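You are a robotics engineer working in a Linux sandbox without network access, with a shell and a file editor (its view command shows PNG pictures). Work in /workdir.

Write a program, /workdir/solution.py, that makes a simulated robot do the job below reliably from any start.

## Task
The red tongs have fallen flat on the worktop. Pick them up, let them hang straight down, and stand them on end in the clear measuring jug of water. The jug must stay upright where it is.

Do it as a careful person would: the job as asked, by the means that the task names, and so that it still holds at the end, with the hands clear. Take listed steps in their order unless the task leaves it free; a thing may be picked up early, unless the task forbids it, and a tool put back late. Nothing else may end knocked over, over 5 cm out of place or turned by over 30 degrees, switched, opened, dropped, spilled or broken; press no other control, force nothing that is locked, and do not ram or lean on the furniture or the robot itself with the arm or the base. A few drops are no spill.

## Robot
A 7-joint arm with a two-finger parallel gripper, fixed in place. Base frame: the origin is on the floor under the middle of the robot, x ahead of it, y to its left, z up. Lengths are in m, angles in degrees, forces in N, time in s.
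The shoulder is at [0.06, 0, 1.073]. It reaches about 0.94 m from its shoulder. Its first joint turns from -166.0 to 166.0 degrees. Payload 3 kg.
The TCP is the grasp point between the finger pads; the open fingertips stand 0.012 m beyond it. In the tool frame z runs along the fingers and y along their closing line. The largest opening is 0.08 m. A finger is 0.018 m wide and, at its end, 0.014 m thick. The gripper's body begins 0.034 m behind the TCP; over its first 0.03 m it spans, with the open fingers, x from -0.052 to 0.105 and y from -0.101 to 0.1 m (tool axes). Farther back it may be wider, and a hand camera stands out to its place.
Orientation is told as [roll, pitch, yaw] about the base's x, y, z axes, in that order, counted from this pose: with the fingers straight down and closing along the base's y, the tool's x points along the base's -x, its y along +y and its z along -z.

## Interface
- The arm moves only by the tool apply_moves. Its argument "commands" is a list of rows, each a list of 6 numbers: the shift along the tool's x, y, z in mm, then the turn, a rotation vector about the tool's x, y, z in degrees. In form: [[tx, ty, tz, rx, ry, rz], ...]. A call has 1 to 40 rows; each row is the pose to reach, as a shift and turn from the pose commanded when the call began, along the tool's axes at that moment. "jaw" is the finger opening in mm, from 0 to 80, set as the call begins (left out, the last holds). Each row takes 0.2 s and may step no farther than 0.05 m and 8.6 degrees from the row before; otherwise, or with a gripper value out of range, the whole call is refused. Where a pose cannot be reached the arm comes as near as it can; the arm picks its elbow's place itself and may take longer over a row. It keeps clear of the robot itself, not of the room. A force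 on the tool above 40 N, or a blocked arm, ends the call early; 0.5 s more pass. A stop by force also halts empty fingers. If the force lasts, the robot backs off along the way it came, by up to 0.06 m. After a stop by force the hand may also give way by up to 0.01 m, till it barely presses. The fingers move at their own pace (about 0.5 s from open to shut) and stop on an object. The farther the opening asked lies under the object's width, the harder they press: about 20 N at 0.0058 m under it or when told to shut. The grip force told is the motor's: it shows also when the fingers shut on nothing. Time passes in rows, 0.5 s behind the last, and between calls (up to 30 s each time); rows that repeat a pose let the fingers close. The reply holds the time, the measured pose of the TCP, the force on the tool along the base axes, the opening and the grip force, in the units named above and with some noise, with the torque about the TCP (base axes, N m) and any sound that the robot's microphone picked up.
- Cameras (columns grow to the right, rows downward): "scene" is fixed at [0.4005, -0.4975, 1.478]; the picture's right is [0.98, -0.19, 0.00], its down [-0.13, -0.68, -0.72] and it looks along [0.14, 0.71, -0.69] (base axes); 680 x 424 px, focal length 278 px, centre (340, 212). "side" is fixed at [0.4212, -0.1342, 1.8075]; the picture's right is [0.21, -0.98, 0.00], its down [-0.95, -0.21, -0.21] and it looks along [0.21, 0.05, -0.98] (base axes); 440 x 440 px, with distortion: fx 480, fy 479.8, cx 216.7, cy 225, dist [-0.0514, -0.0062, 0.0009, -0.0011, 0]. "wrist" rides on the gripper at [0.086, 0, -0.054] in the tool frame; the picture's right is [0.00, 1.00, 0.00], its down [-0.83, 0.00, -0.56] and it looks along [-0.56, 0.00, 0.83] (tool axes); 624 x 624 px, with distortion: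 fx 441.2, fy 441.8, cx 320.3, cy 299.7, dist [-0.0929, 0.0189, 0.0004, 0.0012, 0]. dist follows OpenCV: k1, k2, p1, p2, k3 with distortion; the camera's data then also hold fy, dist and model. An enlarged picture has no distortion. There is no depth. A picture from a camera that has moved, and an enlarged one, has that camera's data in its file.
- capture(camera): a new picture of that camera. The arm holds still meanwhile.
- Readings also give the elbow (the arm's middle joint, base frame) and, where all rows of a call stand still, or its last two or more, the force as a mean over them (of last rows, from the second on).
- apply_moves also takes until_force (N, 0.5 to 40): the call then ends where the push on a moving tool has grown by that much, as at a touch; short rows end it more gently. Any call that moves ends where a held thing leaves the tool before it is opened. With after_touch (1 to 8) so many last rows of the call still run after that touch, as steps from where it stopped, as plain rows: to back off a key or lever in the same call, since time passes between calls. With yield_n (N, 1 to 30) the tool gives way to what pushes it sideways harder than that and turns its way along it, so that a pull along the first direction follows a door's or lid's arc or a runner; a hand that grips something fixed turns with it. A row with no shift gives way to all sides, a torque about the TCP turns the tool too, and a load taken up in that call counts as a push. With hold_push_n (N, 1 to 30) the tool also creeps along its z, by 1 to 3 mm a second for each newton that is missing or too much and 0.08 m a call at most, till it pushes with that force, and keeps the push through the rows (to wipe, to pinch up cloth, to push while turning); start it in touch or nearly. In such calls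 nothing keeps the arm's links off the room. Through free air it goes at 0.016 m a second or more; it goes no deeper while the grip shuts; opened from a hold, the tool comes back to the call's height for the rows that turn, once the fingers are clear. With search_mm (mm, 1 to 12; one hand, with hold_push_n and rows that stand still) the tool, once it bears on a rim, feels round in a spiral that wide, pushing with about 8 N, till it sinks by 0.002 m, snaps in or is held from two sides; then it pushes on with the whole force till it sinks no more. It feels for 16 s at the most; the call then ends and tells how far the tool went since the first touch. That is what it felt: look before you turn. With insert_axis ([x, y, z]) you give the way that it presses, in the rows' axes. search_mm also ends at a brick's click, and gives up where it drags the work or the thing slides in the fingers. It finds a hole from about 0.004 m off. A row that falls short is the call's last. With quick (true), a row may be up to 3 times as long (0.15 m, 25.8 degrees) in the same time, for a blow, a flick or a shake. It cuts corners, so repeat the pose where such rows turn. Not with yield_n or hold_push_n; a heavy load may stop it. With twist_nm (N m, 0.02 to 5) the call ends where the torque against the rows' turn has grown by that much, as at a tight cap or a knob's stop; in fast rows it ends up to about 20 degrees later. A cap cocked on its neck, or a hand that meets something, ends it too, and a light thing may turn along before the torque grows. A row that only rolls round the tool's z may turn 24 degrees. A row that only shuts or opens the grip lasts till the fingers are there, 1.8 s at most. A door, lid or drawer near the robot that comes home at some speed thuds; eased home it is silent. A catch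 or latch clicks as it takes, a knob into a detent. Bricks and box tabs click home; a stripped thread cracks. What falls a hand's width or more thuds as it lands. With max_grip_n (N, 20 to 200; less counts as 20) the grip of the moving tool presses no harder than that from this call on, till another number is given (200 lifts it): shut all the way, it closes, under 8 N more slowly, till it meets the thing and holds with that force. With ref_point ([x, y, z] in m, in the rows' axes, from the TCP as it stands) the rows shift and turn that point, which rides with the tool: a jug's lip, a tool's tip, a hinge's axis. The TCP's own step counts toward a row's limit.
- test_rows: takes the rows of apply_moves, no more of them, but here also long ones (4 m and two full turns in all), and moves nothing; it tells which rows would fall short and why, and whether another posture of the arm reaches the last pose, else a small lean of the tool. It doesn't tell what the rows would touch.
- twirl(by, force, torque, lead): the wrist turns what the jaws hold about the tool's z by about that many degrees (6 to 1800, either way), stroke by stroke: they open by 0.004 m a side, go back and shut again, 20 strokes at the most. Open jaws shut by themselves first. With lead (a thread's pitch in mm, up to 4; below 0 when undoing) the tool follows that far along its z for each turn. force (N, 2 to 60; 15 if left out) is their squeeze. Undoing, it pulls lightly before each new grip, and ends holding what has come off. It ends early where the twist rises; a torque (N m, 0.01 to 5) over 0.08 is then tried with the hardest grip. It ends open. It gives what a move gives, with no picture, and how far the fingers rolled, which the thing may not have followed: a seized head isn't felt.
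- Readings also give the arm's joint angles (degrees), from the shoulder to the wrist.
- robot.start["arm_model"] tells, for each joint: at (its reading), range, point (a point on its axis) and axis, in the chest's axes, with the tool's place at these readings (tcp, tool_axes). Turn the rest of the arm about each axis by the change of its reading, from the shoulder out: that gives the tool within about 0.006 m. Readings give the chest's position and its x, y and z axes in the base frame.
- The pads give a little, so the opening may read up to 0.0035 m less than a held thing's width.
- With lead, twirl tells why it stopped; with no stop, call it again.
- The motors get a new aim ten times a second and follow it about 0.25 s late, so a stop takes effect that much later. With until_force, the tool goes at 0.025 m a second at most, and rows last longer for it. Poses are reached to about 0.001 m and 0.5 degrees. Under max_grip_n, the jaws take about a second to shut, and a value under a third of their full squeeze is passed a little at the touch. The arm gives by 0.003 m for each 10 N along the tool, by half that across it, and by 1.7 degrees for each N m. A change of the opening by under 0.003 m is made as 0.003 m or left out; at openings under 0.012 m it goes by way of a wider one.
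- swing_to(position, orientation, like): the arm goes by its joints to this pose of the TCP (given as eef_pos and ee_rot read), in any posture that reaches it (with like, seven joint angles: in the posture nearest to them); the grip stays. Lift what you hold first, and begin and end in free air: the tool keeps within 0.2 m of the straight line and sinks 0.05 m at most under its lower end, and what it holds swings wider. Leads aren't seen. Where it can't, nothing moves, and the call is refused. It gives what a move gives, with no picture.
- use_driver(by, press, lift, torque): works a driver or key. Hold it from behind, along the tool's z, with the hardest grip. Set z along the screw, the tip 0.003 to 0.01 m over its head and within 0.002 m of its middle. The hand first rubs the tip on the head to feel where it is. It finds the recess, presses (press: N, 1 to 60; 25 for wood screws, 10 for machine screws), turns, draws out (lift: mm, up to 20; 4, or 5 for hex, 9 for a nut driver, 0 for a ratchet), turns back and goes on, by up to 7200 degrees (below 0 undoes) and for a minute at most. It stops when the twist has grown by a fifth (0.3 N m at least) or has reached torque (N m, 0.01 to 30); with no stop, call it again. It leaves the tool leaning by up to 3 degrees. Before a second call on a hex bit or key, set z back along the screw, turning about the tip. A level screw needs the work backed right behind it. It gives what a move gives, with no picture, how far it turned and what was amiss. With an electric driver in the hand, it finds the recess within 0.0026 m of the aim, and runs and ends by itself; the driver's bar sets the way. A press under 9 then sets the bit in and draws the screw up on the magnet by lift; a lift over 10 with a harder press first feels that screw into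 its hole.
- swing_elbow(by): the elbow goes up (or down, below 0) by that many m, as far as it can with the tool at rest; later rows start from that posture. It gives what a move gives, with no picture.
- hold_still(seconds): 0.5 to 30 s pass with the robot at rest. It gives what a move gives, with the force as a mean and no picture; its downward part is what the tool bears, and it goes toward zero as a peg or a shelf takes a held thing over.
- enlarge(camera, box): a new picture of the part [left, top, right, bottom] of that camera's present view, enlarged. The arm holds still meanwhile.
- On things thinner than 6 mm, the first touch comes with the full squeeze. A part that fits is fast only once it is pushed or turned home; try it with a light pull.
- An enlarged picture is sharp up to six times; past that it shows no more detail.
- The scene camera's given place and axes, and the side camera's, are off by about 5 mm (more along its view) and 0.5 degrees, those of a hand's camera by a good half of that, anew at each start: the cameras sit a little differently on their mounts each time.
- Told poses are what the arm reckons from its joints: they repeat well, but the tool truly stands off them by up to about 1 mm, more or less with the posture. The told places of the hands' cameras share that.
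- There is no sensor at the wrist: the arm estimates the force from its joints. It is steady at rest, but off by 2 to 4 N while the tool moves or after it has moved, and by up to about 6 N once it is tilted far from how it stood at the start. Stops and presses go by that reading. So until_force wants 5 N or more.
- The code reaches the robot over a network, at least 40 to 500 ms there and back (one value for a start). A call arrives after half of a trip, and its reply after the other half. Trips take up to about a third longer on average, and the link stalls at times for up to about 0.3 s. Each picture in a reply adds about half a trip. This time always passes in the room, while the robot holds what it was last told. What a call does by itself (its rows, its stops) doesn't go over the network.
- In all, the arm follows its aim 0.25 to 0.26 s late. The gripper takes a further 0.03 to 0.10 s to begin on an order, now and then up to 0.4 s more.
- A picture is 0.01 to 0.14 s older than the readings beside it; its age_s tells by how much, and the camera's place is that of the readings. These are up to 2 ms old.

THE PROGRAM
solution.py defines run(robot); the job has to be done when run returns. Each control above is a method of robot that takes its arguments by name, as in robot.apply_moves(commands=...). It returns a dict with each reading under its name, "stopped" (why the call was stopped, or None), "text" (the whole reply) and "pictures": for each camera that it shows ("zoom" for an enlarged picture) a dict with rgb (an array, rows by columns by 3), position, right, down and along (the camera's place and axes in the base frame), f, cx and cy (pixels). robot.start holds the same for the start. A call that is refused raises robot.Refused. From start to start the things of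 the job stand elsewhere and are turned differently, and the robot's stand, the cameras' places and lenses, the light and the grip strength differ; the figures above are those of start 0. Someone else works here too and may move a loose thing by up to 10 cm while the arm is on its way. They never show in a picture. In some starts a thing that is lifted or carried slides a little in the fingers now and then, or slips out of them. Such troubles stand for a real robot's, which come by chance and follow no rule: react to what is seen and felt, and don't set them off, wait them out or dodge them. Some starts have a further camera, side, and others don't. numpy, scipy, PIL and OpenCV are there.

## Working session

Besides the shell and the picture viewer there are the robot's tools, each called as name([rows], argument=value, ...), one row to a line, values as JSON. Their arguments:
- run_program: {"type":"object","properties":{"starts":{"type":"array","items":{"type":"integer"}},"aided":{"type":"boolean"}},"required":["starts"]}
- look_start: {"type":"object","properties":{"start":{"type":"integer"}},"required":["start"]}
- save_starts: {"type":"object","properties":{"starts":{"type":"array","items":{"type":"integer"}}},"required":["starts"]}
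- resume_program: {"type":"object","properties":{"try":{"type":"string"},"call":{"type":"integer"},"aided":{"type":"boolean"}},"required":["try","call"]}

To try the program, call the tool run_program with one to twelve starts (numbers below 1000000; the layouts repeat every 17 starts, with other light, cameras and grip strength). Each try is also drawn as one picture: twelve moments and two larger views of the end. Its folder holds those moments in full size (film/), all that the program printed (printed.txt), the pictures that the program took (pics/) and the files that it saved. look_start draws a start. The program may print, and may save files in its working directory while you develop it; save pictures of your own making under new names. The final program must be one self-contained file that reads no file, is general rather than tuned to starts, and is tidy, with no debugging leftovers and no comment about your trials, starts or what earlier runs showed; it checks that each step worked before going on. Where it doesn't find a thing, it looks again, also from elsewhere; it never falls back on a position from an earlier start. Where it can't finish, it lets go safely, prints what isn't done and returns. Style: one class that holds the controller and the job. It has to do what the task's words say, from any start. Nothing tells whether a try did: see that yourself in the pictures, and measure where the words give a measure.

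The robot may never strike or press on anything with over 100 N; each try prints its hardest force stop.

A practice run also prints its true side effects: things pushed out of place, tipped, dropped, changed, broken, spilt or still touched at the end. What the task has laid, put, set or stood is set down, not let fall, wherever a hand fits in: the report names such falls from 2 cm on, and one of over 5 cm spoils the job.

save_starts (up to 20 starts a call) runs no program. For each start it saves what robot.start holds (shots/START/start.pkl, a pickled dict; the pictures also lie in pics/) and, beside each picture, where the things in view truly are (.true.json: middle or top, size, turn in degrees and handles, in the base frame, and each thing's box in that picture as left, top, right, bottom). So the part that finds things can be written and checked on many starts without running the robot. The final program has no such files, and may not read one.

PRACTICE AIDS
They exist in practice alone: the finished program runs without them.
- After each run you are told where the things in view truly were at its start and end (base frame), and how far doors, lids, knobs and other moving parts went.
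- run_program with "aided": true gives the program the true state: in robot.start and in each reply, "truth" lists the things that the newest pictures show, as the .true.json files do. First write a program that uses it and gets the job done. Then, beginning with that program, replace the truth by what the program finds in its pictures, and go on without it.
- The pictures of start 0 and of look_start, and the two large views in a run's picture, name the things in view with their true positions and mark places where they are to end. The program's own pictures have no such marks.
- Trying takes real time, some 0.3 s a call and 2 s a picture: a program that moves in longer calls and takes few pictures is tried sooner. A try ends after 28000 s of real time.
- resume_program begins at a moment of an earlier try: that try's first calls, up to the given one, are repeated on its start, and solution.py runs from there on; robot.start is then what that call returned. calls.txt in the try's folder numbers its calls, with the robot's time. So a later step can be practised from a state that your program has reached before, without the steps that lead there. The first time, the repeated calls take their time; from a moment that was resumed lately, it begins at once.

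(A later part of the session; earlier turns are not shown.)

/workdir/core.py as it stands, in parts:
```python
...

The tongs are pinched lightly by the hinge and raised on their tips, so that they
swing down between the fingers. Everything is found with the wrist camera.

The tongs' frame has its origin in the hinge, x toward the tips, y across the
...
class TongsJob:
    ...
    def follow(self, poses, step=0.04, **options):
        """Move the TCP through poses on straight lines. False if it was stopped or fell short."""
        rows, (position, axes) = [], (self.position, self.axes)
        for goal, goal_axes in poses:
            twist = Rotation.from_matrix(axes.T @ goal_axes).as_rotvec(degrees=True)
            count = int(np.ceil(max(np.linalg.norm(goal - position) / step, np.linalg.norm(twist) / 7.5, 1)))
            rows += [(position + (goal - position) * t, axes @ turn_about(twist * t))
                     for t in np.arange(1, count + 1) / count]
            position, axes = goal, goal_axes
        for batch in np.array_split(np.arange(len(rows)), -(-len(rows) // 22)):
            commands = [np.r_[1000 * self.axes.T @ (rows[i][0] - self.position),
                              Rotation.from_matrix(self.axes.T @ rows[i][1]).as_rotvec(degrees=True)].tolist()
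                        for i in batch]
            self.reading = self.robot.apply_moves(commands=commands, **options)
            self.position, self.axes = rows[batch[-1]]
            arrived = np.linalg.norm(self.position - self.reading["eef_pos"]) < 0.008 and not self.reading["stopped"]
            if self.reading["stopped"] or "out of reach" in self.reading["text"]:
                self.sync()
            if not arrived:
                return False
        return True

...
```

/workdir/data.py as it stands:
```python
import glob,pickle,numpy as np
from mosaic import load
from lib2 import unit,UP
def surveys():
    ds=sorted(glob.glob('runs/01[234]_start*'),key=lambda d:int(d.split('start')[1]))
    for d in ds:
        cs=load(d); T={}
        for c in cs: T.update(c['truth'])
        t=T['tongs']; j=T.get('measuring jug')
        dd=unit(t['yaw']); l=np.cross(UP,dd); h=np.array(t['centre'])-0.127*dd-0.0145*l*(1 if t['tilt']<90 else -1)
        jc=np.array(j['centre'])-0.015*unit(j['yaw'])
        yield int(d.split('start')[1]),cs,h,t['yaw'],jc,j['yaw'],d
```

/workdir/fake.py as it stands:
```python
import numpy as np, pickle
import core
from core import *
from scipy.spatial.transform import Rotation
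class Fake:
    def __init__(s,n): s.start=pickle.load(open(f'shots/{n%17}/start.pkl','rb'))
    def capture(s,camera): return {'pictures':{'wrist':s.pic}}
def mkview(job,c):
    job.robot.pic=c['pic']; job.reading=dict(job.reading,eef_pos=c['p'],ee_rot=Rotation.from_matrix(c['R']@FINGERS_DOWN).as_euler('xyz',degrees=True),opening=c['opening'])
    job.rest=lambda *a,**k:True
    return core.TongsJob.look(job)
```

View /workdir/runs/039_start120/film.png

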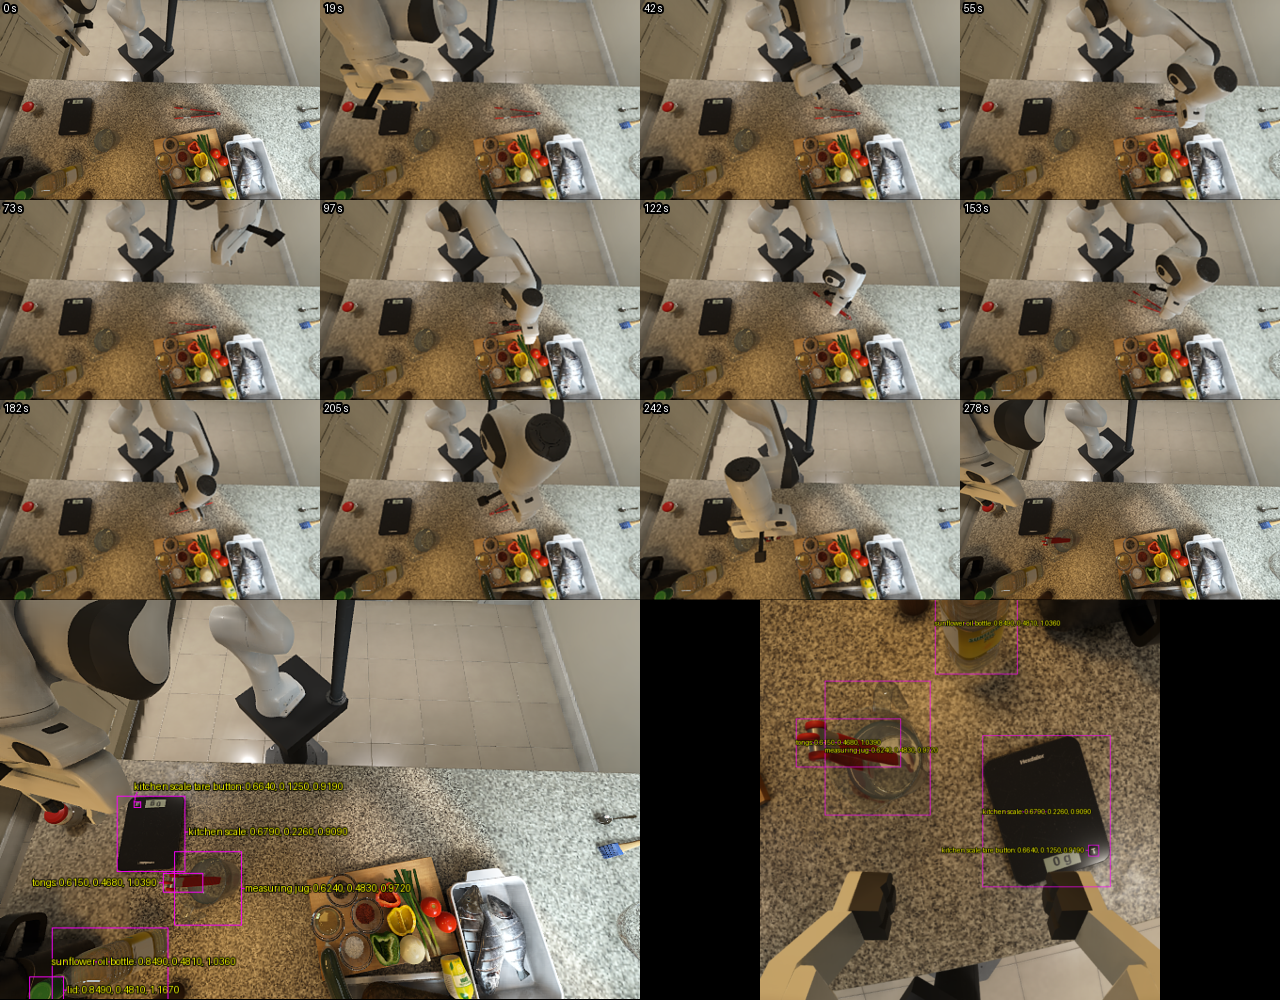

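```bash
cd /workdir; cat drop.py; cat t11.py
```

```text
# ---- forced drops (development only)
import os
SCEN=int.from_bytes(os.urandom(2),'big')%len(SCENS); SCEN=SCENS[SCEN]; L('SCEN',SCEN)
_done=[False]
def _drop(j):
    _done[0]=True; L('DROP',SCEN,_state(j)); j.rest(3,jaw=34.0); j.rest(4,jaw=0.0)
_oj=TongsJob.over_jug
def _oj2(j,tol):
    r=_oj(j,tol)
    if not _done[0] and ((SCEN=='in' and tol==0.025) or (SCEN=='above' and tol==0.012)): _drop(j); return False
    return r
TongsJob.over_jug=_oj2
_ct=TongsJob.carry_to
def _ct2(j,p):
    if not _done[0] and SCEN in('rim','out'):
        d=(j.tips()-p)*(1,1,0); d/=np.linalg.norm(d)
        if _ct(j,p+d*{'rim':0.052,'out':0.085}[SCEN]): _drop(j)
        return False
    if not _done[0] and SCEN=='stand':
        j.go(j.position-0.032*UP,step=0.002,until_force=5); _done[0]=True; j.let_go(); j.back_off(); j.set_jaw(0); return False
    if not _done[0] and SCEN=='lay':
        _done[0]=True; j.lay_down(); j.back_off(); j.set_jaw(0); return False
    return _ct(j,p)
TongsJob.carry_to=_ct2
_gp=TongsJob.good_places
def _gp2(j):
    if SCEN=='near' and not _done[0]:
        rng=np.random.default_rng(); n=60
        spin=rng.uniform(-170,170,n); yaw=bearing(j.tongs[1][:,0])+spin
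        m=j.jug+rng.uniform(0.12,0.19,n)[:,None]*heading(rng.uniform(0,360,n))+HALF_THICK*UP; h=m-0.12*heading(yaw)
        P=place(TONGS_POINTS,h,turn('z',(yaw,)))
        c=100*np.maximum(0,0.01-j.on_map(j.room,P).min(-1))+100*np.maximum(0,0.1-level_distance(P,j.jug).min(-1))+10*level_distance(m,j.jug)
        return spin,h,c
    return _gp(j)
TongsJob.good_places=_gp2
_st=TongsJob.shift_tongs
def _st2(j):
    s=j.slack; _st(j)
    if SCEN=='near' and j.slack>s: _done[0]=True
TongsJob.shift_tongs=_st2
from data import *
from fake import *
import time,sys,os
if not os.path.exists('maps.pkl'):
    M=[]
    for n,cs,h,yaw,jc,jy,d in surveys():
        job=TongsJob(Fake(n)); vs=[mkview(job,c) for c in cs][::-1]
        job.calibrate(vs); job.measure_height(vs); job.map_worktop(vs)
        job.jug,sc=max((job.spot_jug(v,v['eye'],0.35) for v in vs),key=lambda f:f[1])
        M.append((n,job.top,job.room,job.edge,job.gap,job.jug,h,yaw,jy))
    pickle.dump(M,open('maps.pkl','wb'))
rng=np.random.default_rng(int(sys.argv[1])); mode=sys.argv[2]; N=int(sys.argv[3])
DT=np.array([(x,s*arm_offset(max(x,0),OPEN),0) for x in np.linspace(-.02,.26,15) for s in(1,-1)])
DH=np.array([(x,y,-.034) for x in(-.035,0,.035) for y in np.linspace(-.1,.1,9)]+[(.07,0,-.034),(.1,.025,-.034),(.1,-.025,-.034)])
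cnt=[];AL=[];bad=0;tot=0
for n,top,room,edge,gap,jug,h,yaw,jy in pickle.load(open('maps.pkl','rb')):
    job=TongsJob(Fake(n)); job.top,job.room,job.edge,job.gap,job.jug=top,room,edge,gap,jug
    def jd(P):
        P=P[P[:,2]<top+0.15]
        if not len(P): return 1
        q=(P-jug)[:,:2]; u=heading(jy)[:2]; t=np.clip(q@u,0,0.10)
        return min((np.hypot(*q.T)-0.06).min(),(np.linalg.norm(q-t[:,None]*u,axis=1)-0.012).min())
    k=0
    while k<N:
        if mode=='near': y=yaw+rng.uniform(-30,30); m=h+0.12*heading(yaw)+rng.uniform(0.03,0.1)*heading(rng.uniform(0,360))
        else: y=rng.uniform(0,360); m=jug+rng.uniform(0.1,0.32)*heading(rng.uniform(0,360))
        hh=m-0.12*heading(y); hh[2]=top+.015; A=turn('z',(y,)); P=place(DT,hh,A)
        if jd(P)<0.005 or job.on_map(gap,P).min()<-0.005 or job.on_map(edge,m[None])[0]<0.03 or level_distance(m,job.shoulder)>0.85: continue
        k+=1; tot+=1; g0=job.on_map(gap,P).min(); job.tongs=hh,A; job.slack=0; log=[]; worst=[1,1,0,1]
        for it in range(8):
            if job.swing_trouble(job.tongs[0],bearing(job.tongs[1][:,0]))<=0.002+job.slack: break
            along,tool,nh,spin,lift=job.plan_shift(); h0,A0=job.tongs; st=job.grasp_point(along,tool); A1=turn('z',(spin,))@A0
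            en=nh+A1@A0.T@(st-h0); path=[(st,np.eye(3))]+job.shift_path(st,tool,en,spin,lift)+[(en,turn('z',(spin,)))]
            worst[0]=min(worst[0],min(jd(place(DT+A0.T@(h0-st),p,R@A0)) for p,R in path[1:]))
            worst[1]=min(worst[1],min(jd(place(DH,p,R@tool)) for p,R in path))
            worst[2]=max(worst[2],job.strain(st,tool))
            if lift<0.1: worst[3]=min(worst[3],min(job.on_map(gap,Q[level_distance(Q,jug)>0.13]).min(initial=1) for Q in (place(DT+A0.T@(h0-st),p,R@A0) for p,R in path[1:])))
            job.tongs=nh,A1; job.slack=min(.04,job.slack+.006); log.append((round(float(along),2),int(spin),lift,int(round(np.degrees(np.arccos(min(1,-tool[2,2])))))))
        cnt.append(it); AL+=log[:1]
        if worst[0]<0.005 or worst[1]<0.003 or it>2 or worst[3]<min(0.03,g0-0.004) or worst[2]>0.012: bad+=1; print(n,f'dj {level_distance(m,jug):.2f} r {level_distance(m,job.shoulder):.2f} clear0 {jd(P):.3f} tongs {worst[0]:.3f} hand {worst[1]:.3f} strain {worst[2]:.3f} gap {worst[3]:.3f}/{g0:.3f}',log)
print(mode,bad,'/',tot,np.bincount(cnt))

from collections import Counter
print([sorted(Counter(a[i] for a in AL).items()) for i in (0,2,3)])
```

```bash
cd /workdir; (cat core.py debug.py; echo "SCENS=['near','out','rim','out']"; cat drop.py) > solution.py
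```

```text
(no output)
```

run_program(starts=[240,241,242,243,244,245,246,247,248,249,250,251], aided=true)

```text
start 240: the program ran to its end; ended at 314 s after 173 calls; force stops 0; side effects: none; picture: runs/040_start240/film.png
truly, at the start (base frame, m): tongs middle [0.642, 0.253, 0.915], turned -45.0 degrees; measuring jug middle [0.685, -0.151, 0.972], turned 154.0 degrees
truly, at the end (base frame, m): tongs middle [0.682, -0.165, 1.039], turned -85.0 degrees; measuring jug middle [0.685, -0.149, 0.972], turned 154.0 degrees
truly, parts that move: kitchen scale tare button slides from 0 (shut) to 2 (open) mm: -0 at the start, -0 to -0 on the way, -0 at the end; right middle cupboard door turns from 0 (shut) to 108 (open) degrees: 0 at the start, 0 to 0 on the way, 0 at the end
Done: the tongs stand in the jug.

start 241: the program ran to its end; ended at 568 s after 325 calls; force stops 0; side effects: none; picture: runs/040_start241/film.png
truly, at the start (base frame, m): tongs middle [0.757, 0.138, 0.915], turned 91.0 degrees; measuring jug top [0.706, -0.14, 0.904], turned -125.0 degrees; measuring jug middle [0.698, -0.152, 0.972], turned -125.0 degrees; kitchen scale tare button middle [0.708, -0.481, 0.919], slid to -0.0 (shut 0.0, open 0.002); kitchen scale middle [0.79, -0.42, 0.909], turned -86.0 degrees
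truly, at the end (base frame, m): tongs middle [0.715, -0.127, 1.039], turned 84.0 degrees; measuring jug middle [0.698, -0.152, 0.972], turned -125.0 degrees
truly, parts that move: kitchen scale tare button slides from 0 (shut) to 2 (open) mm: -0 at the start, -0 to -0 on the way, -0 at the end; right middle cupboard door turns from 0 (shut) to 108 (open) degrees: 0 at the start, 0 to 0 on the way, 0 at the end
Done: the tongs stand in the jug.

start 242: the program ran to its end; ended at 344 s after 221 calls; force stops 0; side effects: none; picture: runs/040_start242/film.png
truly, at the start (base frame, m): tongs middle [0.686, 0.156, 0.915], turned -146.0 degrees
truly, at the end (base frame, m): tongs middle [0.777, -0.18, 1.039], turned -112.0 degrees; measuring jug middle [0.765, -0.18, 0.972], turned -112.0 degrees
truly, parts that move: kitchen scale tare button slides from 0 (shut) to 2 (open) mm: -0 at the start, -0 to -0 on the way, -0 at the end; right middle cupboard door turns from 0 (shut) to 108 (open) degrees: 0 at the start, 0 to 0 on the way, 0 at the end
Done: the tongs stand in the jug.

start 243: the program ran to its end; ended at 257 s after 154 calls; force stops 0; side effects: none; picture: runs/040_start243/film.png
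truly, at the start (base frame, m): tongs middle [0.023, 0.67, 0.915], turned -33.0 degrees; kitchen scale tare button middle [0.593, 0.196, 0.919], slid to -0.0 (shut 0.0, open 0.002); kitchen scale middle [0.608, 0.297, 0.909], turned -41.0 degrees; dial middle [0.764, 0.085, 0.948], turned to 0.0 degrees (shut 0.0, open 355.0); measuring jug middle [0.493, 0.547, 0.972], turned 175.0 degrees; kitchen timer middle [0.764, 0.085, 0.917], turned -45.0 degrees; lid middle [0.778, 0.552, 1.167], turned -25.0 degrees
truly, at the end (base frame, m): tongs middle [0.515, 0.534, 1.039], turned -31.0 degrees; lid middle [0.778, 0.552, 1.167], turned -25.0 degrees; measuring jug middle [0.493, 0.547, 0.972], turned 176.0 degrees; kitchen scale middle [0.608, 0.297, 0.909], turned -41.0 degrees; sunflower oil bottle middle [0.778, 0.552, 1.036], turned -25.0 degrees; air fryer temperature dial middle [0.914, 0.384, 1.13], turned to 0.0 degrees (shut 0.0, open 270.0); kitchen scale tare button middle [0.593, 0.196, 0.919], slid to -0.0 (shut 0.0, open 0.002)
truly, parts that move: kitchen scale tare button slides from 0 (shut) to 2 (open) mm: -0 at the start, -0 to -0 on the way, -0 at the end; dial turns from 0 (shut) to 355 (open) degrees: 0 at the start, 0 to 0 on the way, 0 at the end; air fryer temperature dial turns from 0 (shut) to 270 (open) degrees: 0 at the start, 0 to 0 on the way, 0 at the end; air fryer timer dial turns from 0 (shut) to 270 (open) degrees: 0 at the start, 0 to 0 on the way, 0 at the end
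Done: the tongs stand in the jug.

start 244: the program ran to its end; ended at 249 s after 168 calls; force stops 0; side effects: none; picture: runs/040_start244/film.png
truly, at the start (base frame, m): tongs middle [0.726, 0.074, 0.915], turned -156.0 degrees; measuring jug top [0.745, -0.235, 0.904], turned -162.0 degrees
truly, at the end (base frame, m): tongs middle [0.743, -0.249, 1.039], turned -104.0 degrees; measuring jug top [0.745, -0.235, 0.904], turned -162.0 degrees; measuring jug middle [0.731, -0.24, 0.972], turned -162.0 degrees
truly, parts that move: kitchen scale tare button slides from 0 (shut) to 2 (open) mm: -0 at the start, -0 to -0 on the way, -0 at the end
Done: the tongs stand in the jug.

start 245: the program ran to its end; ended at 262 s after 170 calls; force stops 0; side effects: none; picture: runs/040_start245/film.png
truly, at the start (base frame, m): tongs middle [0.725, 0.27, 0.915], turned -89.0 degrees
truly, at the end (base frame, m): tongs middle [0.751, -0.284, 1.039], turned -110.0 degrees; measuring jug middle [0.748, -0.286, 0.972], turned -124.0 degrees
truly, parts that move: kitchen scale tare button slides from 0 (shut) to 2 (open) mm: -0 at the start, -0 to -0 on the way, -0 at the end
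Done: the tongs stand in the jug.

start 246: the program ran to its end; ended at 964 s after 461 calls; force stops 0; side effects: none; picture: runs/040_start246/film.png
truly, at the start (base frame, m): tongs middle [0.717, 0.23, 0.915], turned -177.0 degrees
truly, at the end (base frame, m): tongs middle [0.854, -0.286, 1.028], turned 52.0 degrees; measuring jug middle [0.89, -0.253, 0.972], turned 85.0 degrees; pepper bowl middle [0.987, 0.042, 0.937], turned -90.0 degrees
truly, parts that move: kitchen scale tare button slides from 0 (shut) to 2 (open) mm: -0 at the start, -0 to -0 on the way, -0 at the end
Not done: the tongs don't stand in the jug.

start 247: the program ran to its end; ended at 283 s after 184 calls; force stops 0; side effects: none; picture: runs/040_start247/film.png
truly, at the start (base frame, m): tongs middle [0.796, 0.29, 0.915], turned -75.0 degrees; measuring jug top [0.773, -0.118, 0.904], turned -80.0 degrees
truly, at the end (base frame, m): tongs middle [0.776, -0.133, 1.039], turned -121.0 degrees; measuring jug middle [0.776, -0.133, 0.972], turned -79.0 degrees
truly, parts that move: right middle cupboard door turns from 0 (shut) to 108 (open) degrees: 0 at the start, 0 to 0 on the way, 0 at the end; kitchen scale tare button slides from 0 (shut) to 2 (open) mm: -0 at the start, -0 to -0 on the way, -0 at the end
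Done: the tongs stand in the jug.

start 248: the program ran to its end; ended at 307 s after 195 calls; force stops 0; side effects: none; picture: runs/040_start248/film.png
truly, at the start (base frame, m): tongs middle [0.269, 0.476, 0.915], turned -80.0 degrees; measuring jug middle [0.593, 0.45, 0.972], turned -127.0 degrees; kitchen scale middle [0.679, 0.156, 0.909], turned -41.0 degrees; kitchen scale tare button middle [0.664, 0.055, 0.919], slid to -0.0 (shut 0.0, open 0.002); pepper bowl middle [0.385, 0.657, 0.937], turned -45.0 degrees
truly, at the end (base frame, m): tongs middle [0.611, 0.454, 1.039], turned -42.0 degrees; measuring jug middle [0.593, 0.45, 0.972], turned -127.0 degrees; sunflower oil bottle middle [0.849, 0.41, 1.036], turned -25.0 degrees; kitchen scale middle [0.679, 0.155, 0.909], turned -41.0 degrees
truly, parts that move: kitchen scale tare button slides from 0 (shut) to 2 (open) mm: -0 at the start, -0 to -0 on the way, -0 at the end; dial turns from 0 (shut) to 355 (open) degrees: 0 at the start, 0 to 0 on the way, 0 at the end; air fryer basket slides from 0 (shut) to 195 (open) mm: 0 at the start, 0 to 0 on the way, 0 at the end
Done: the tongs stand in the jug.

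start 249: the program ran to its end; ended at 266 s after 162 calls; force stops 0; side effects: none; picture: runs/040_start249/film.png
truly, at the start (base frame, m): tongs middle [0.665, 0.122, 0.915], turned 135.0 degrees
truly, at the end (base frame, m): tongs middle [0.608, -0.207, 1.039], turned -123.0 degrees; measuring jug middle [0.62, -0.182, 0.972], turned 43.0 degrees
truly, parts that move: kitchen scale tare button slides from 0 (shut) to 2 (open) mm: -0 at the start, -0 to -0 on the way, -0 at the end; right middle cupboard door turns from 0 (shut) to 108 (open) degrees: 0 at the start, 0 to 0 on the way, 0 at the end
Done: the tongs stand in the jug.

start 250: the program ran to its end; ended at 288 s after 159 calls; force stops 0; side effects: none; picture: runs/040_start250/film.png
truly, at the start (base frame, m): tongs middle [0.663, 0.109, 0.915], turned 117.0 degrees; measuring jug top [0.813, -0.202, 0.904], turned -141.0 degrees
truly, at the end (base frame, m): tongs middle [0.801, -0.214, 1.039], turned -88.0 degrees; measuring jug top [0.813, -0.202, 0.904], turned -141.0 degrees; measuring jug middle [0.802, -0.212, 0.972], turned -141.0 degrees; kitchen scale tare button middle [0.758, -0.481, 0.919], slid to -0.0 (shut 0.0, open 0.002); kitchen scale middle [0.84, -0.42, 0.909], turned -86.0 degrees
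truly, parts that move: kitchen scale tare button slides from 0 (shut) to 2 (open) mm: -0 at the start, -0 to -0 on the way, -0 at the end; top pan unit pan drawer slides from 0 (shut) to 475 (open) mm: 0 at the start, 0 to 0 on the way, 0 at the end
Done: the tongs stand in the jug.

start 251: the program ran to its end; ended at 244 s after 140 calls; force stops 0; side effects: none; picture: runs/040_start251/film.png
truly, at the start (base frame, m): tongs middle [0.635, 0.29, 0.913], turned -46.0 degrees; measuring jug middle [0.652, -0.216, 0.972], turned 103.0 degrees
truly, at the end (base frame, m): tongs middle [0.646, -0.244, 1.039], turned -104.0 degrees; measuring jug middle [0.652, -0.216, 0.972], turned 104.0 degrees
truly, parts that move: kitchen scale tare button slides from 0 (shut) to 2 (open) mm: -0 at the start, -0 to -0 on the way, -0 at the end; right middle cupboard door turns from 0 (shut) to 108 (open) degrees: 0 at the start, 0 to 0 on the way, 0 at the end
Done: the tongs stand in the jug.
```

```bash
cd /workdir; cp core.py solution.py; python sm.py 040; grep -H SCEN runs/040_start*/log.txt | sed 's/runs.040_start//;s/.log.txt:SCEN//' | tr '\n' ' '
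```

```text
240 surveyT reach_dF#37 shift#37 shift#65 raiseT#94 !!STOP105(left) carry_tF#105 standF#105 take_F#118 take_T#143 standT#160 | hang ['0.1', '0.1'] tl 0 seen 0
241 surveyT shift#50 shift#79 !!STOP104(left) raiseF#104 raiseT#134 !!STOP136(left) bring_nF#136 standF#136 toppl#154 shift#181 raiseT#210 !!STOP212(left) bring_nF#212 standF#212 shift#240 !!STOP265(left) raiseF#265 raiseT#295 standT#312 | hang ['0.1'] tl 0 seen 0
242 surveyT shift#49 !!STOP74(left) shift#74 shift#103 raiseT#132 !!STOP134(left) bring_nF#134 standF#134 shift#162 raiseT#191 standT#208 | hang ['0.2'] tl 0 seen 0
243 surveyT reach_dF#38 shift#38 shift#66 shift#95 raiseT#124 standT#141 | hang ['0.2'] tl 0 seen 0
244 surveyT shift#49 !!STOP74(left) raiseF#74 raiseT#104 standF#114 take_T#138 standT#155 | hang ['0.1', '0.3'] tl 0 seen 1
245 surveyT shift#48 !!STOP74(left) raiseF#74 raiseT#104 standF#114 take_T#140 standT#157 | hang ['0.3', '0.2'] tl 0 seen 0
246 surveyT shift#51 raiseT#80 standF#90 !!SHORT102 take_F#102 !!SHORT114 take_F#114 !!SHORT127 take_F#127 !!SHORT140 take_F#140 !!SHORT153 take_F#153 !!SHORT166 take_F#166 !!SHORT179 take_F#179 !!SHORT192 take_F#192 !!SHORT205 take_F#205 !!SHORT218 take_F#218 !!SHORT231 take_F#231 !!SHORT244 take_F#244 !!SHORT257 take_F#257 !!SHORT270 take_F#270 !!SHORT283 take_F#283 !!SHORT296 take_F#296 !!SHORT309 take_F#309 !!SHORT322 take_F#322 !!SHORT335 take_F#335 !!SHORT348 take_F#348 !!SHORT361 take_F#361 !!SHORT374 take_F#374 !!SHORT387 take_F#387 !!SHORT400 take_F#400 !!SHORT413 take_F#413 !!SHORT426 take_F#426 !!SHORT439 take_F#439 !!SHORT452 take_F#452 | hang ['0.5'] tl 29 seen 30
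247 surveyT reach_dF#38 shift#38 !!STOP61(force) reach_dF#61 shift#61 !!STOP89(force) shift#90 raiseT#120 standF#130 take_T#154 standT#171 | hang ['0.1', '1.0'] tl 0 seen 0
248 surveyT !!STOP50(left) shift#50 shift#81 !!STOP107(left) shift#107 shift#136 raiseT#165 standT#182 | hang ['0.3'] tl 0 seen 0
249 surveyT reach_dF#42 raiseF#42 shift#69 raiseT#98 standF#108 take_T#132 standT#149 | hang ['0.2', '0.2'] tl 0 seen 1
250 surveyT reach_dF#43 shift#43 shift#72 shift#100 raiseT#129 standT#146 | hang ['0.2'] tl 0 seen 0
251 surveyT shift#47 raiseT#76 standF#86 take_T#110 standT#127 | hang ['0.2', '0.1'] tl 0 seen 0
240 out 241 near 242 near 243 near 244 out 245 rim 246 rim 247 out 248 near 249 rim 250 near 251 out 
```

```bash
cd /workdir; grep -v '^ *fit\|jug?' runs/040_start246/log.txt | cut -c1-330 | sed -n '/DROP/,$p' | head -16
```

```text
  DROP rim #88 t155 o15.4 g42 p[0.830 -0.212 1.318] q[6 53 -7 -173] T[0.845 -0.216 1.206] y22 tl98 z1.069
stand_in_jug False  #90 t158 o0.0 g29 p[0.830 -0.212 1.318] q[6 53 -7 -173] T[0.854 -0.286 1.028] y52 tl119 z0.902
back_off None  #91 t160 o0.0 g29 p[0.790 -0.198 1.373] q[6 56 -6 -173] T[0.854 -0.286 1.028] y52 tl119 z0.902
find_tongs True h[0.8043 -0.3257 1.1366] e1[0.31 0.37 -0.87] e3z-0.47 yaw50.5 #98 t168 o56.0 g0 p[0.729 -0.303 1.287] q[3 81 -1 -180] T[0.854 -0.286 1.028] y52 tl119 z0.902
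  !!SHORT [0.778 -0.357 1.210] #102 t181 o56.0 g0 p[0.715 -0.340 1.234] q[10 24 22 87] T[0.854 -0.286 1.028] y52 tl119 z0.902 [-38.6, 49.2, 9.6, 24.4, 22.0, 102.2, 87.2] ['out of reach, approached as far as the arm can: row 1 (row 1: the arm is stretched; short by 0.006 m and 0.0 degrees)']
take_upright False  #102 t181 o56.0 g0 p[0.715 -0.340 1.234] q[10 24 22 87] T[0.854 -0.286 1.028] y52 tl119 z0.902
back_off None  #103 t183 o56.0 g0 p[0.645 -0.338 1.296] q[8 51 25 82] T[0.854 -0.286 1.028] y52 tl119 z0.902
find_tongs True h[0.8037 -0.3280 1.1372] e1[0.31 0.40 -0.86] e3z-0.50 yaw52.2 #110 t195 o56.0 g0 p[0.796 -0.140 1.289] q[16 76 -6 -177] T[0.854 -0.286 1.028] y52 tl119 z0.902
  !!SHORT [0.764 -0.396 1.173] #114 t208 o56.0 g0 p[0.702 -0.387 1.187] q[39 26 27 85] T[0.854 -0.286 1.028] y52 tl119 z0.902 [-55.8, 61.5, 39.4, 25.9, 26.8, 101.2, 85.3] ['out of reach, approached as far as the arm can: row 1 (row 1: the arm is stretched; short by 0.004 m and 0.0 degrees)']
take_upright False  #114 t208 o56.0 g0 p[0.702 -0.387 1.187] q[39 26 27 85] T[0.854 -0.286 1.028] y52 tl119 z0.902
back_off None  #115 t210 o56.0 g0 p[0.629 -0.409 1.221] q[41 51 32 79] T[0.854 -0.286 1.028] y52 tl119 z0.902
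find_tongs True h[0.8037 -0.3280 1.1373] e1[0.31 0.40 -0.86] e3z-0.50 yaw52.2 #123 t224 o56.0 g0 p[0.796 -0.138 1.288] q[19 76 -8 -176] T[0.854 -0.286 1.028] y52 tl119 z0.902
  !!SHORT [0.764 -0.396 1.173] #127 t236 o56.0 g0 p[0.704 -0.387 1.187] q[37 26 28 85] T[0.854 -0.286 1.028] y52 tl119 z0.902 [-55.0, 61.3, 37.3, 25.5, 28.2, 101.2, 85.2] ['out of reach, approached as far as the arm can: row 1 (row 1: the arm is stretched; short by 0.003 m and 0.0 degrees)']
take_upright False  #127 t236 o56.0 g0 p[0.704 -0.387 1.187] q[37 26 28 85] T[0.854 -0.286 1.028] y52 tl119 z0.902
back_off None  #128 t238 o56.0 g0 p[0.630 -0.408 1.221] q[38 52 34 78] T[0.854 -0.286 1.028] y52 tl119 z0.902
find_tongs True h[0.8037 -0.3280 1.1373] e1[0.31 0.40 -0.86] e3z-0.50 yaw52.2 #136 t251 o56.0 g0 p[0.796 -0.139 1.288] q[16 76 -7 -177] T[0.854 -0.286 1.028] y52 tl119 z0.902
```

View /workdir/runs/040_start246/film.png

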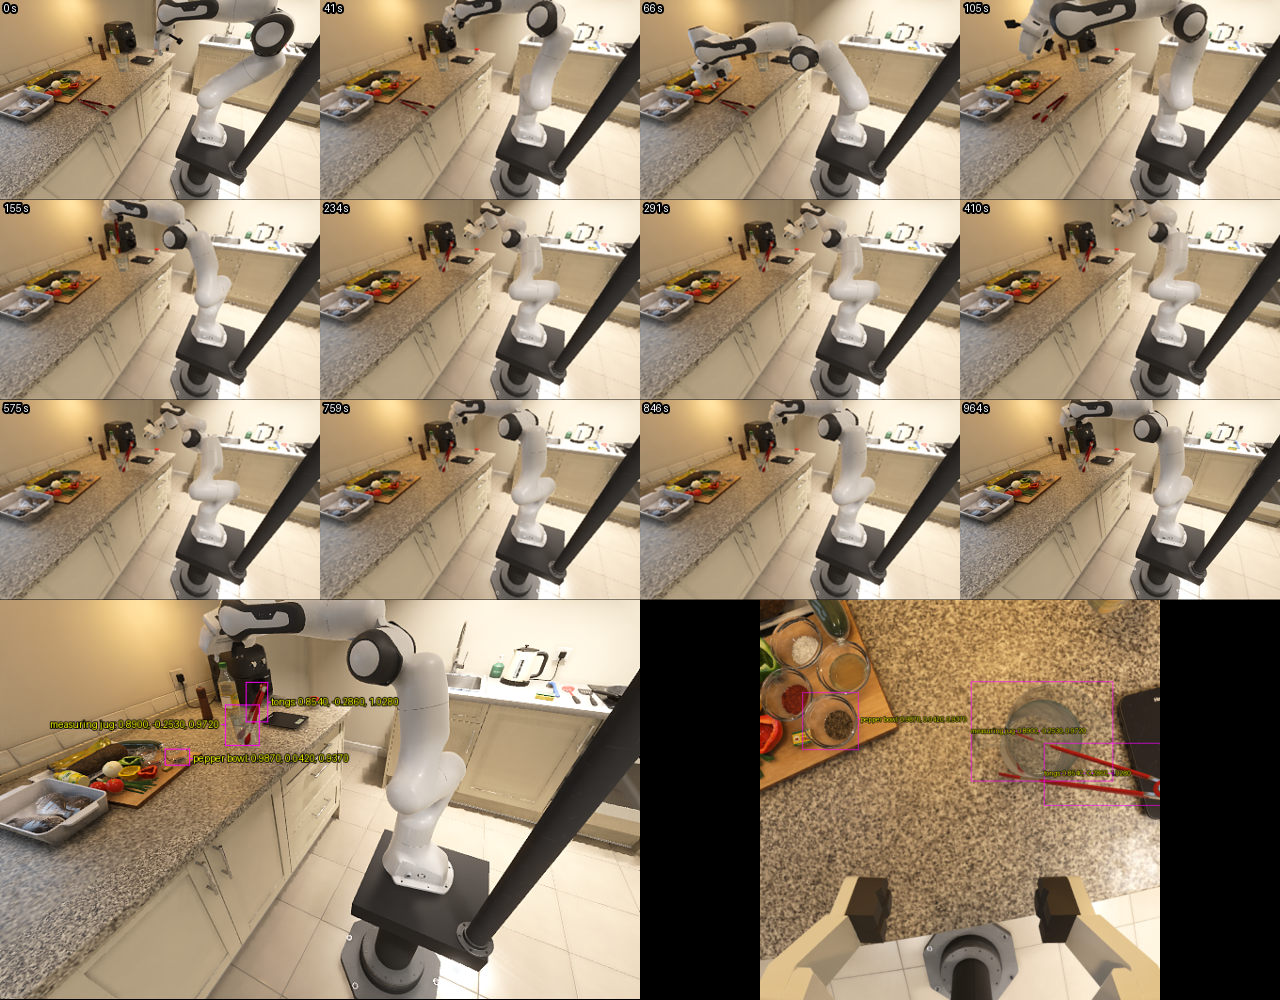

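```bash
cd /workdir; grep -v '^ *fit\|jug?' runs/040_start247/log.txt | cut -c1-230 | sed -n 7,26p
```

```text
  reach_down False  #38 t61 o62.0 g0 p[0.770 0.332 0.975] q[3 69 -3 -78] T[0.857 0.317 0.915] y-95 tl0 z0.9
shift_tongs None  #38 t61 o62.0 g0 p[0.770 0.332 0.975] q[3 69 -3 -78] T[0.857 0.317 0.915] y-95 tl0 z0.9
back_off None  #39 t63 o62.0 g0 p[0.760 0.328 1.045] q[1 68 -1 -79] T[0.857 0.317 0.915] y-95 tl0 z0.9
find_tongs True h[0.8518 0.4472 0.9128] e1[-0.08 -1.00 0.01] e3z1.00 yaw-94.6 #48 t74 o62.0 g0 p[0.739 0.160 1.288] q[7 91 -2 -179] T[0.857 0.317 0.915] y-95 tl0 z0.9
  plan_shift  along0.08 tz-0.93 to[0.713 0.128 0.914] spin-170 lift0.04 #48 t74 o62.0 g0 p[0.739 0.160 1.288] q[7 91 -2 -179] T[0.857 0.317 0.915] y-95 tl0 z0.9
    tongs_stayed True h[0.8525 0.4455 0.9128] e1[-0.08 -1.00 0.01] e3z1.00 yaw-94.8 #54 t86 o62.0 g0 p[0.820 0.355 1.086] q[0 53 -1 -60] T[0.857 0.317 0.915] y-95 tl0 z0.9
    tongs_stayed True h[0.8523 0.4462 0.9128] e1[-0.08 -1.00 0.01] e3z1.00 yaw-94.7 #57 t92 o62.0 g0 p[0.838 0.362 0.981] q[1 52 -2 -60] T[0.857 0.317 0.915] y-95 tl0 z0.9
    tongs_stayed True h[0.8525 0.4460 0.9128] e1[-0.09 -1.00 0.01] e3z1.00 yaw-95.1 #60 t96 o61.7 g0 p[0.838 0.363 0.927] q[1 54 -2 -59] T[0.857 0.317 0.915] y-95 tl0 z0.9
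    !!STOP 61 apply_moves stopped in row 1: the force on the tool changed by as much as was asked; the commanded pos [0.841 0.364 0.927] F [-0.3 0.3 0.6] o 0.062 9
  reach_down False  #61 t98 o62.0 g0 p[0.841 0.364 0.927] q[1 51 -2 -60] T[0.857 0.317 0.915] y-95 tl0 z0.9
shift_tongs None  #61 t98 o62.0 g0 p[0.841 0.364 0.927] q[1 51 -2 -60] T[0.857 0.317 0.915] y-95 tl0 z0.9
back_off None  #62 t100 o62.0 g0 p[0.817 0.354 0.991] q[1 64 -2 -59] T[0.857 0.317 0.915] y-95 tl0 z0.9
find_tongs True h[0.8513 0.4466 0.9146] e1[-0.08 -1.00 0.01] e3z1.00 yaw-94.5 #71 t110 o62.0 g0 p[0.799 0.180 1.288] q[11 72 -5 -177] T[0.857 0.317 0.915] y-95 tl0 z0.9
  plan_shift  along0.08 tz-0.92 to[0.714 0.127 0.914] spin-170 lift0.04 #71 t110 o62.0 g0 p[0.799 0.180 1.288] q[11 72 -5 -177] T[0.857 0.317 0.915] y-95 tl0 z0.9
    tongs_stayed True h[0.8522 0.4435 0.9147] e1[-0.08 -1.00 0.01] e3z1.00 yaw-94.8 #77 t123 o62.0 g0 p[0.823 0.357 1.088] q[0 54 -2 -60] T[0.857 0.317 0.915] y-95 tl0 z0.9
    tongs_stayed True h[0.8517 0.4443 0.9146] e1[-0.08 -1.00 0.01] e3z1.00 yaw-94.9 #80 t129 o62.0 g0 p[0.841 0.362 0.983] q[0 53 -2 -59] T[0.857 0.317 0.915] y-95 tl0 z0.9
    tongs_stayed True h[0.8516 0.4435 0.9147] e1[-0.09 -1.00 0.01] e3z1.00 yaw-95.0 #83 t133 o61.9 g0 p[0.844 0.365 0.928] q[0 52 -3 -59] T[0.857 0.317 0.915] y-95 tl0 z0.9
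  reach_down True  #84 t135 o62.0 g0 p[0.844 0.364 0.928] q[0 53 -3 -59] T[0.857 0.317 0.915] y-95 tl0 z0.9
  !!STOP 89 apply_moves stopped in row 9: the force on the tool changed by as much as was asked; the commanded pos [0.706 0.207 0.932] F [2.1 -1.2 1.8] o 0.0125 8
shift_tongs None  #90 t149 o62.6 g0 p[0.706 0.207 0.932] q[-34 63 18 94] T[0.672 0.247 0.915] y105 tl0 z0.9
```

View /workdir/runs/040_start247/film.png

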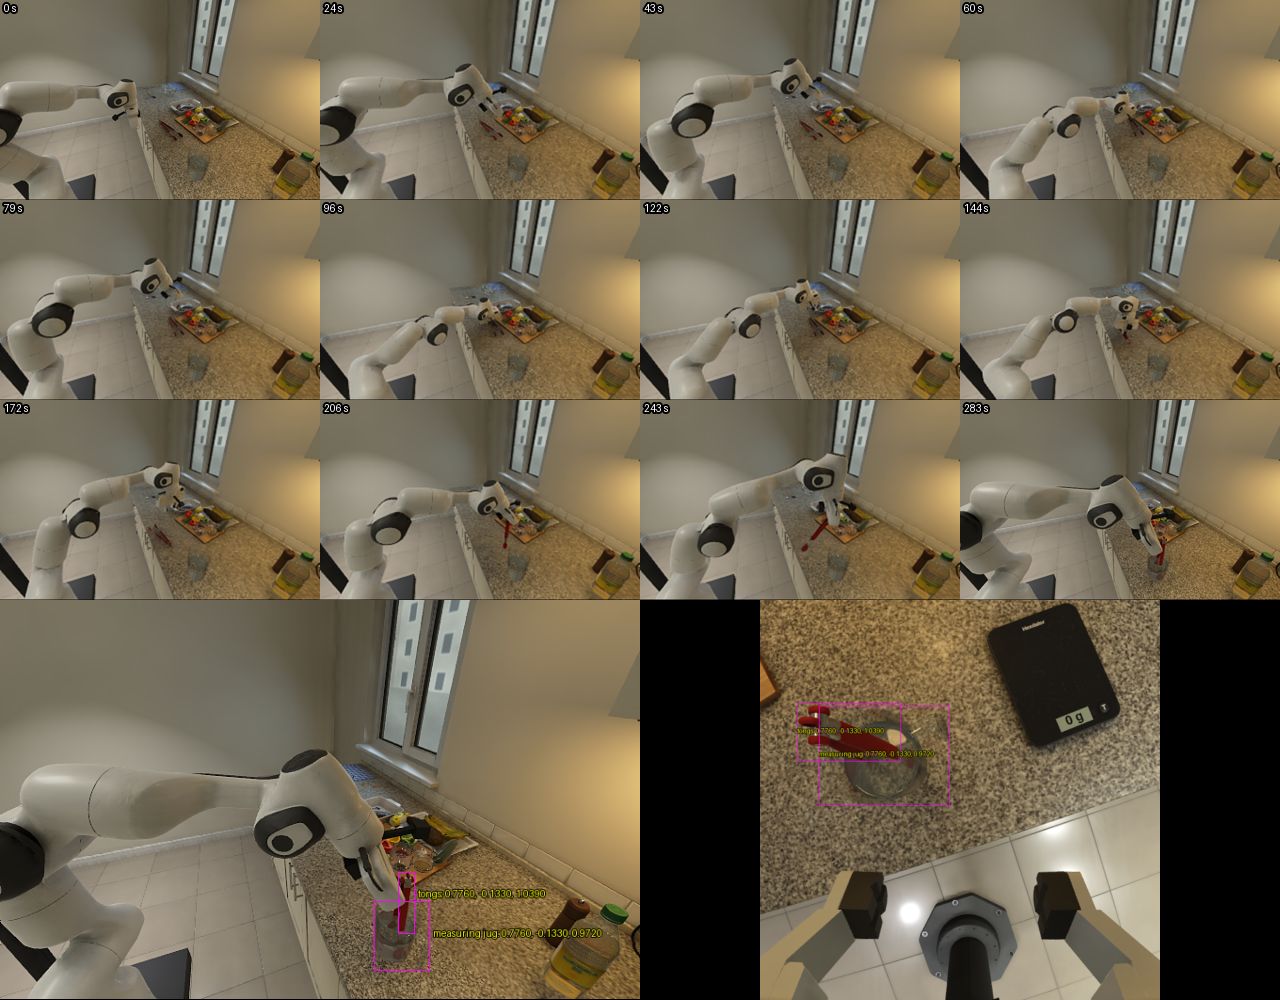

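```bash
cd /workdir; python - <<'EOF'
s=open('core.py').read()
def rep(a,b):
    global s
    assert s.count(a)==1,(s.count(a),a)
    s=s.replace(a,b)
rep('''The tongs are pinched lightly by the hinge and raised on their tips, so that they
swing down between the fingers. Everything is found with the wrist camera.
''','''Everything is found with the wrist camera. If need be, the tongs are first laid
where there is room and reach. They are pinched lightly by the hinge and raised on
their tips, so that they swing down between the fingers; then they are gripped,
hung plumb and lowered onto the jug's floor. Whenever they leave the fingers, the
program looks for them again and goes on from how they lie.
''')
rep('''            self.reading = self.robot.apply_moves(commands=commands, **options)
''','''            try:
                self.reading = self.robot.apply_moves(commands=commands, **options)
            except self.robot.Refused:
                return False
''')
rep('''False if it was stopped or fell short."""''','''False if it was refused, stopped or fell short."""''')
open('core.py','w').write(s)
EOF
cp core.py solution.py; python -c "import solution"; grep -n '#' solution.py | cut -c1-150; grep -n 'open(\|print(\|pickle\|truth\|sleep' solution.py; awk 'length>120' solution.py | wc -l; md5sum solution.py
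```

```text
23:# The arm: wrist to TCP, the last joint's offset, shoulder to wrist at most.
26:# The lowest points of the hand's body and camera, in the tool frame.
29:# The outline of an open fingertip as the wrist camera sees it, in the tool frame.
35:# The tongs: hinge to tips, half their thickness, each arm's angle when free and when shut.
39:# Their red parts: sections of an arm (x, half width, half height), and turned parts (radius, z).
45:# Their steel hinge, which hides some of the red.
47:# The pinch: its place along the tongs, its height, the jaws' gap (mm), how far they swing.
50:# The jug: heights over the worktop, and radii (the last one takes in the handle).
53:# The tongs are let go leaning this much, with their tips this far off the jug's middle.
56:# The height allowed for other things, and the room left under hanging and beside lying tongs.
58:# Lying tongs are shifted low over bare worktop, or else over everything.
60:# The map of the worktop.
62:# The jaws' usual gap (mm), and the reading under which they are shut on nothing.
246:        self.mount = []               # corrections of the wrist camera's told pose
247:        self.top = None               # the worktop's height
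248:        self.edge = self.gap = None   # maps: distance to the worktop's edge, and to things on it
249:        self.room = None              # and to the nearer of the two
250:        self.jug = None               # the middle of the jug's foot
251:        self.tongs = None             # hinge and axes, as last seen
252:        self.grip = None              # the same in the tool frame, while they hang in the fingers
253:        self.way = []                 # the hand's poses while it raised and turned them
254:        self.slack = 0.0              # what their place may lack; it grows as they are shifted
256:    # ------------------------------------------------------------------ moving
357:    # ------------------------------------------------------------------ seeing
631:    # ---------------------------------------------------------------- planning
788:    # ------------------------------------------------------------------- steps
1018:            print("Not done: I can't see the tongs or the jug.")
1020:            print("Not done: the tongs don't stand in the jug.")
1022:            print("Done: the tongs stand in the jug.")
0
23c14ec59a042c02a79d5de0e3a9fa41  solution.py
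```

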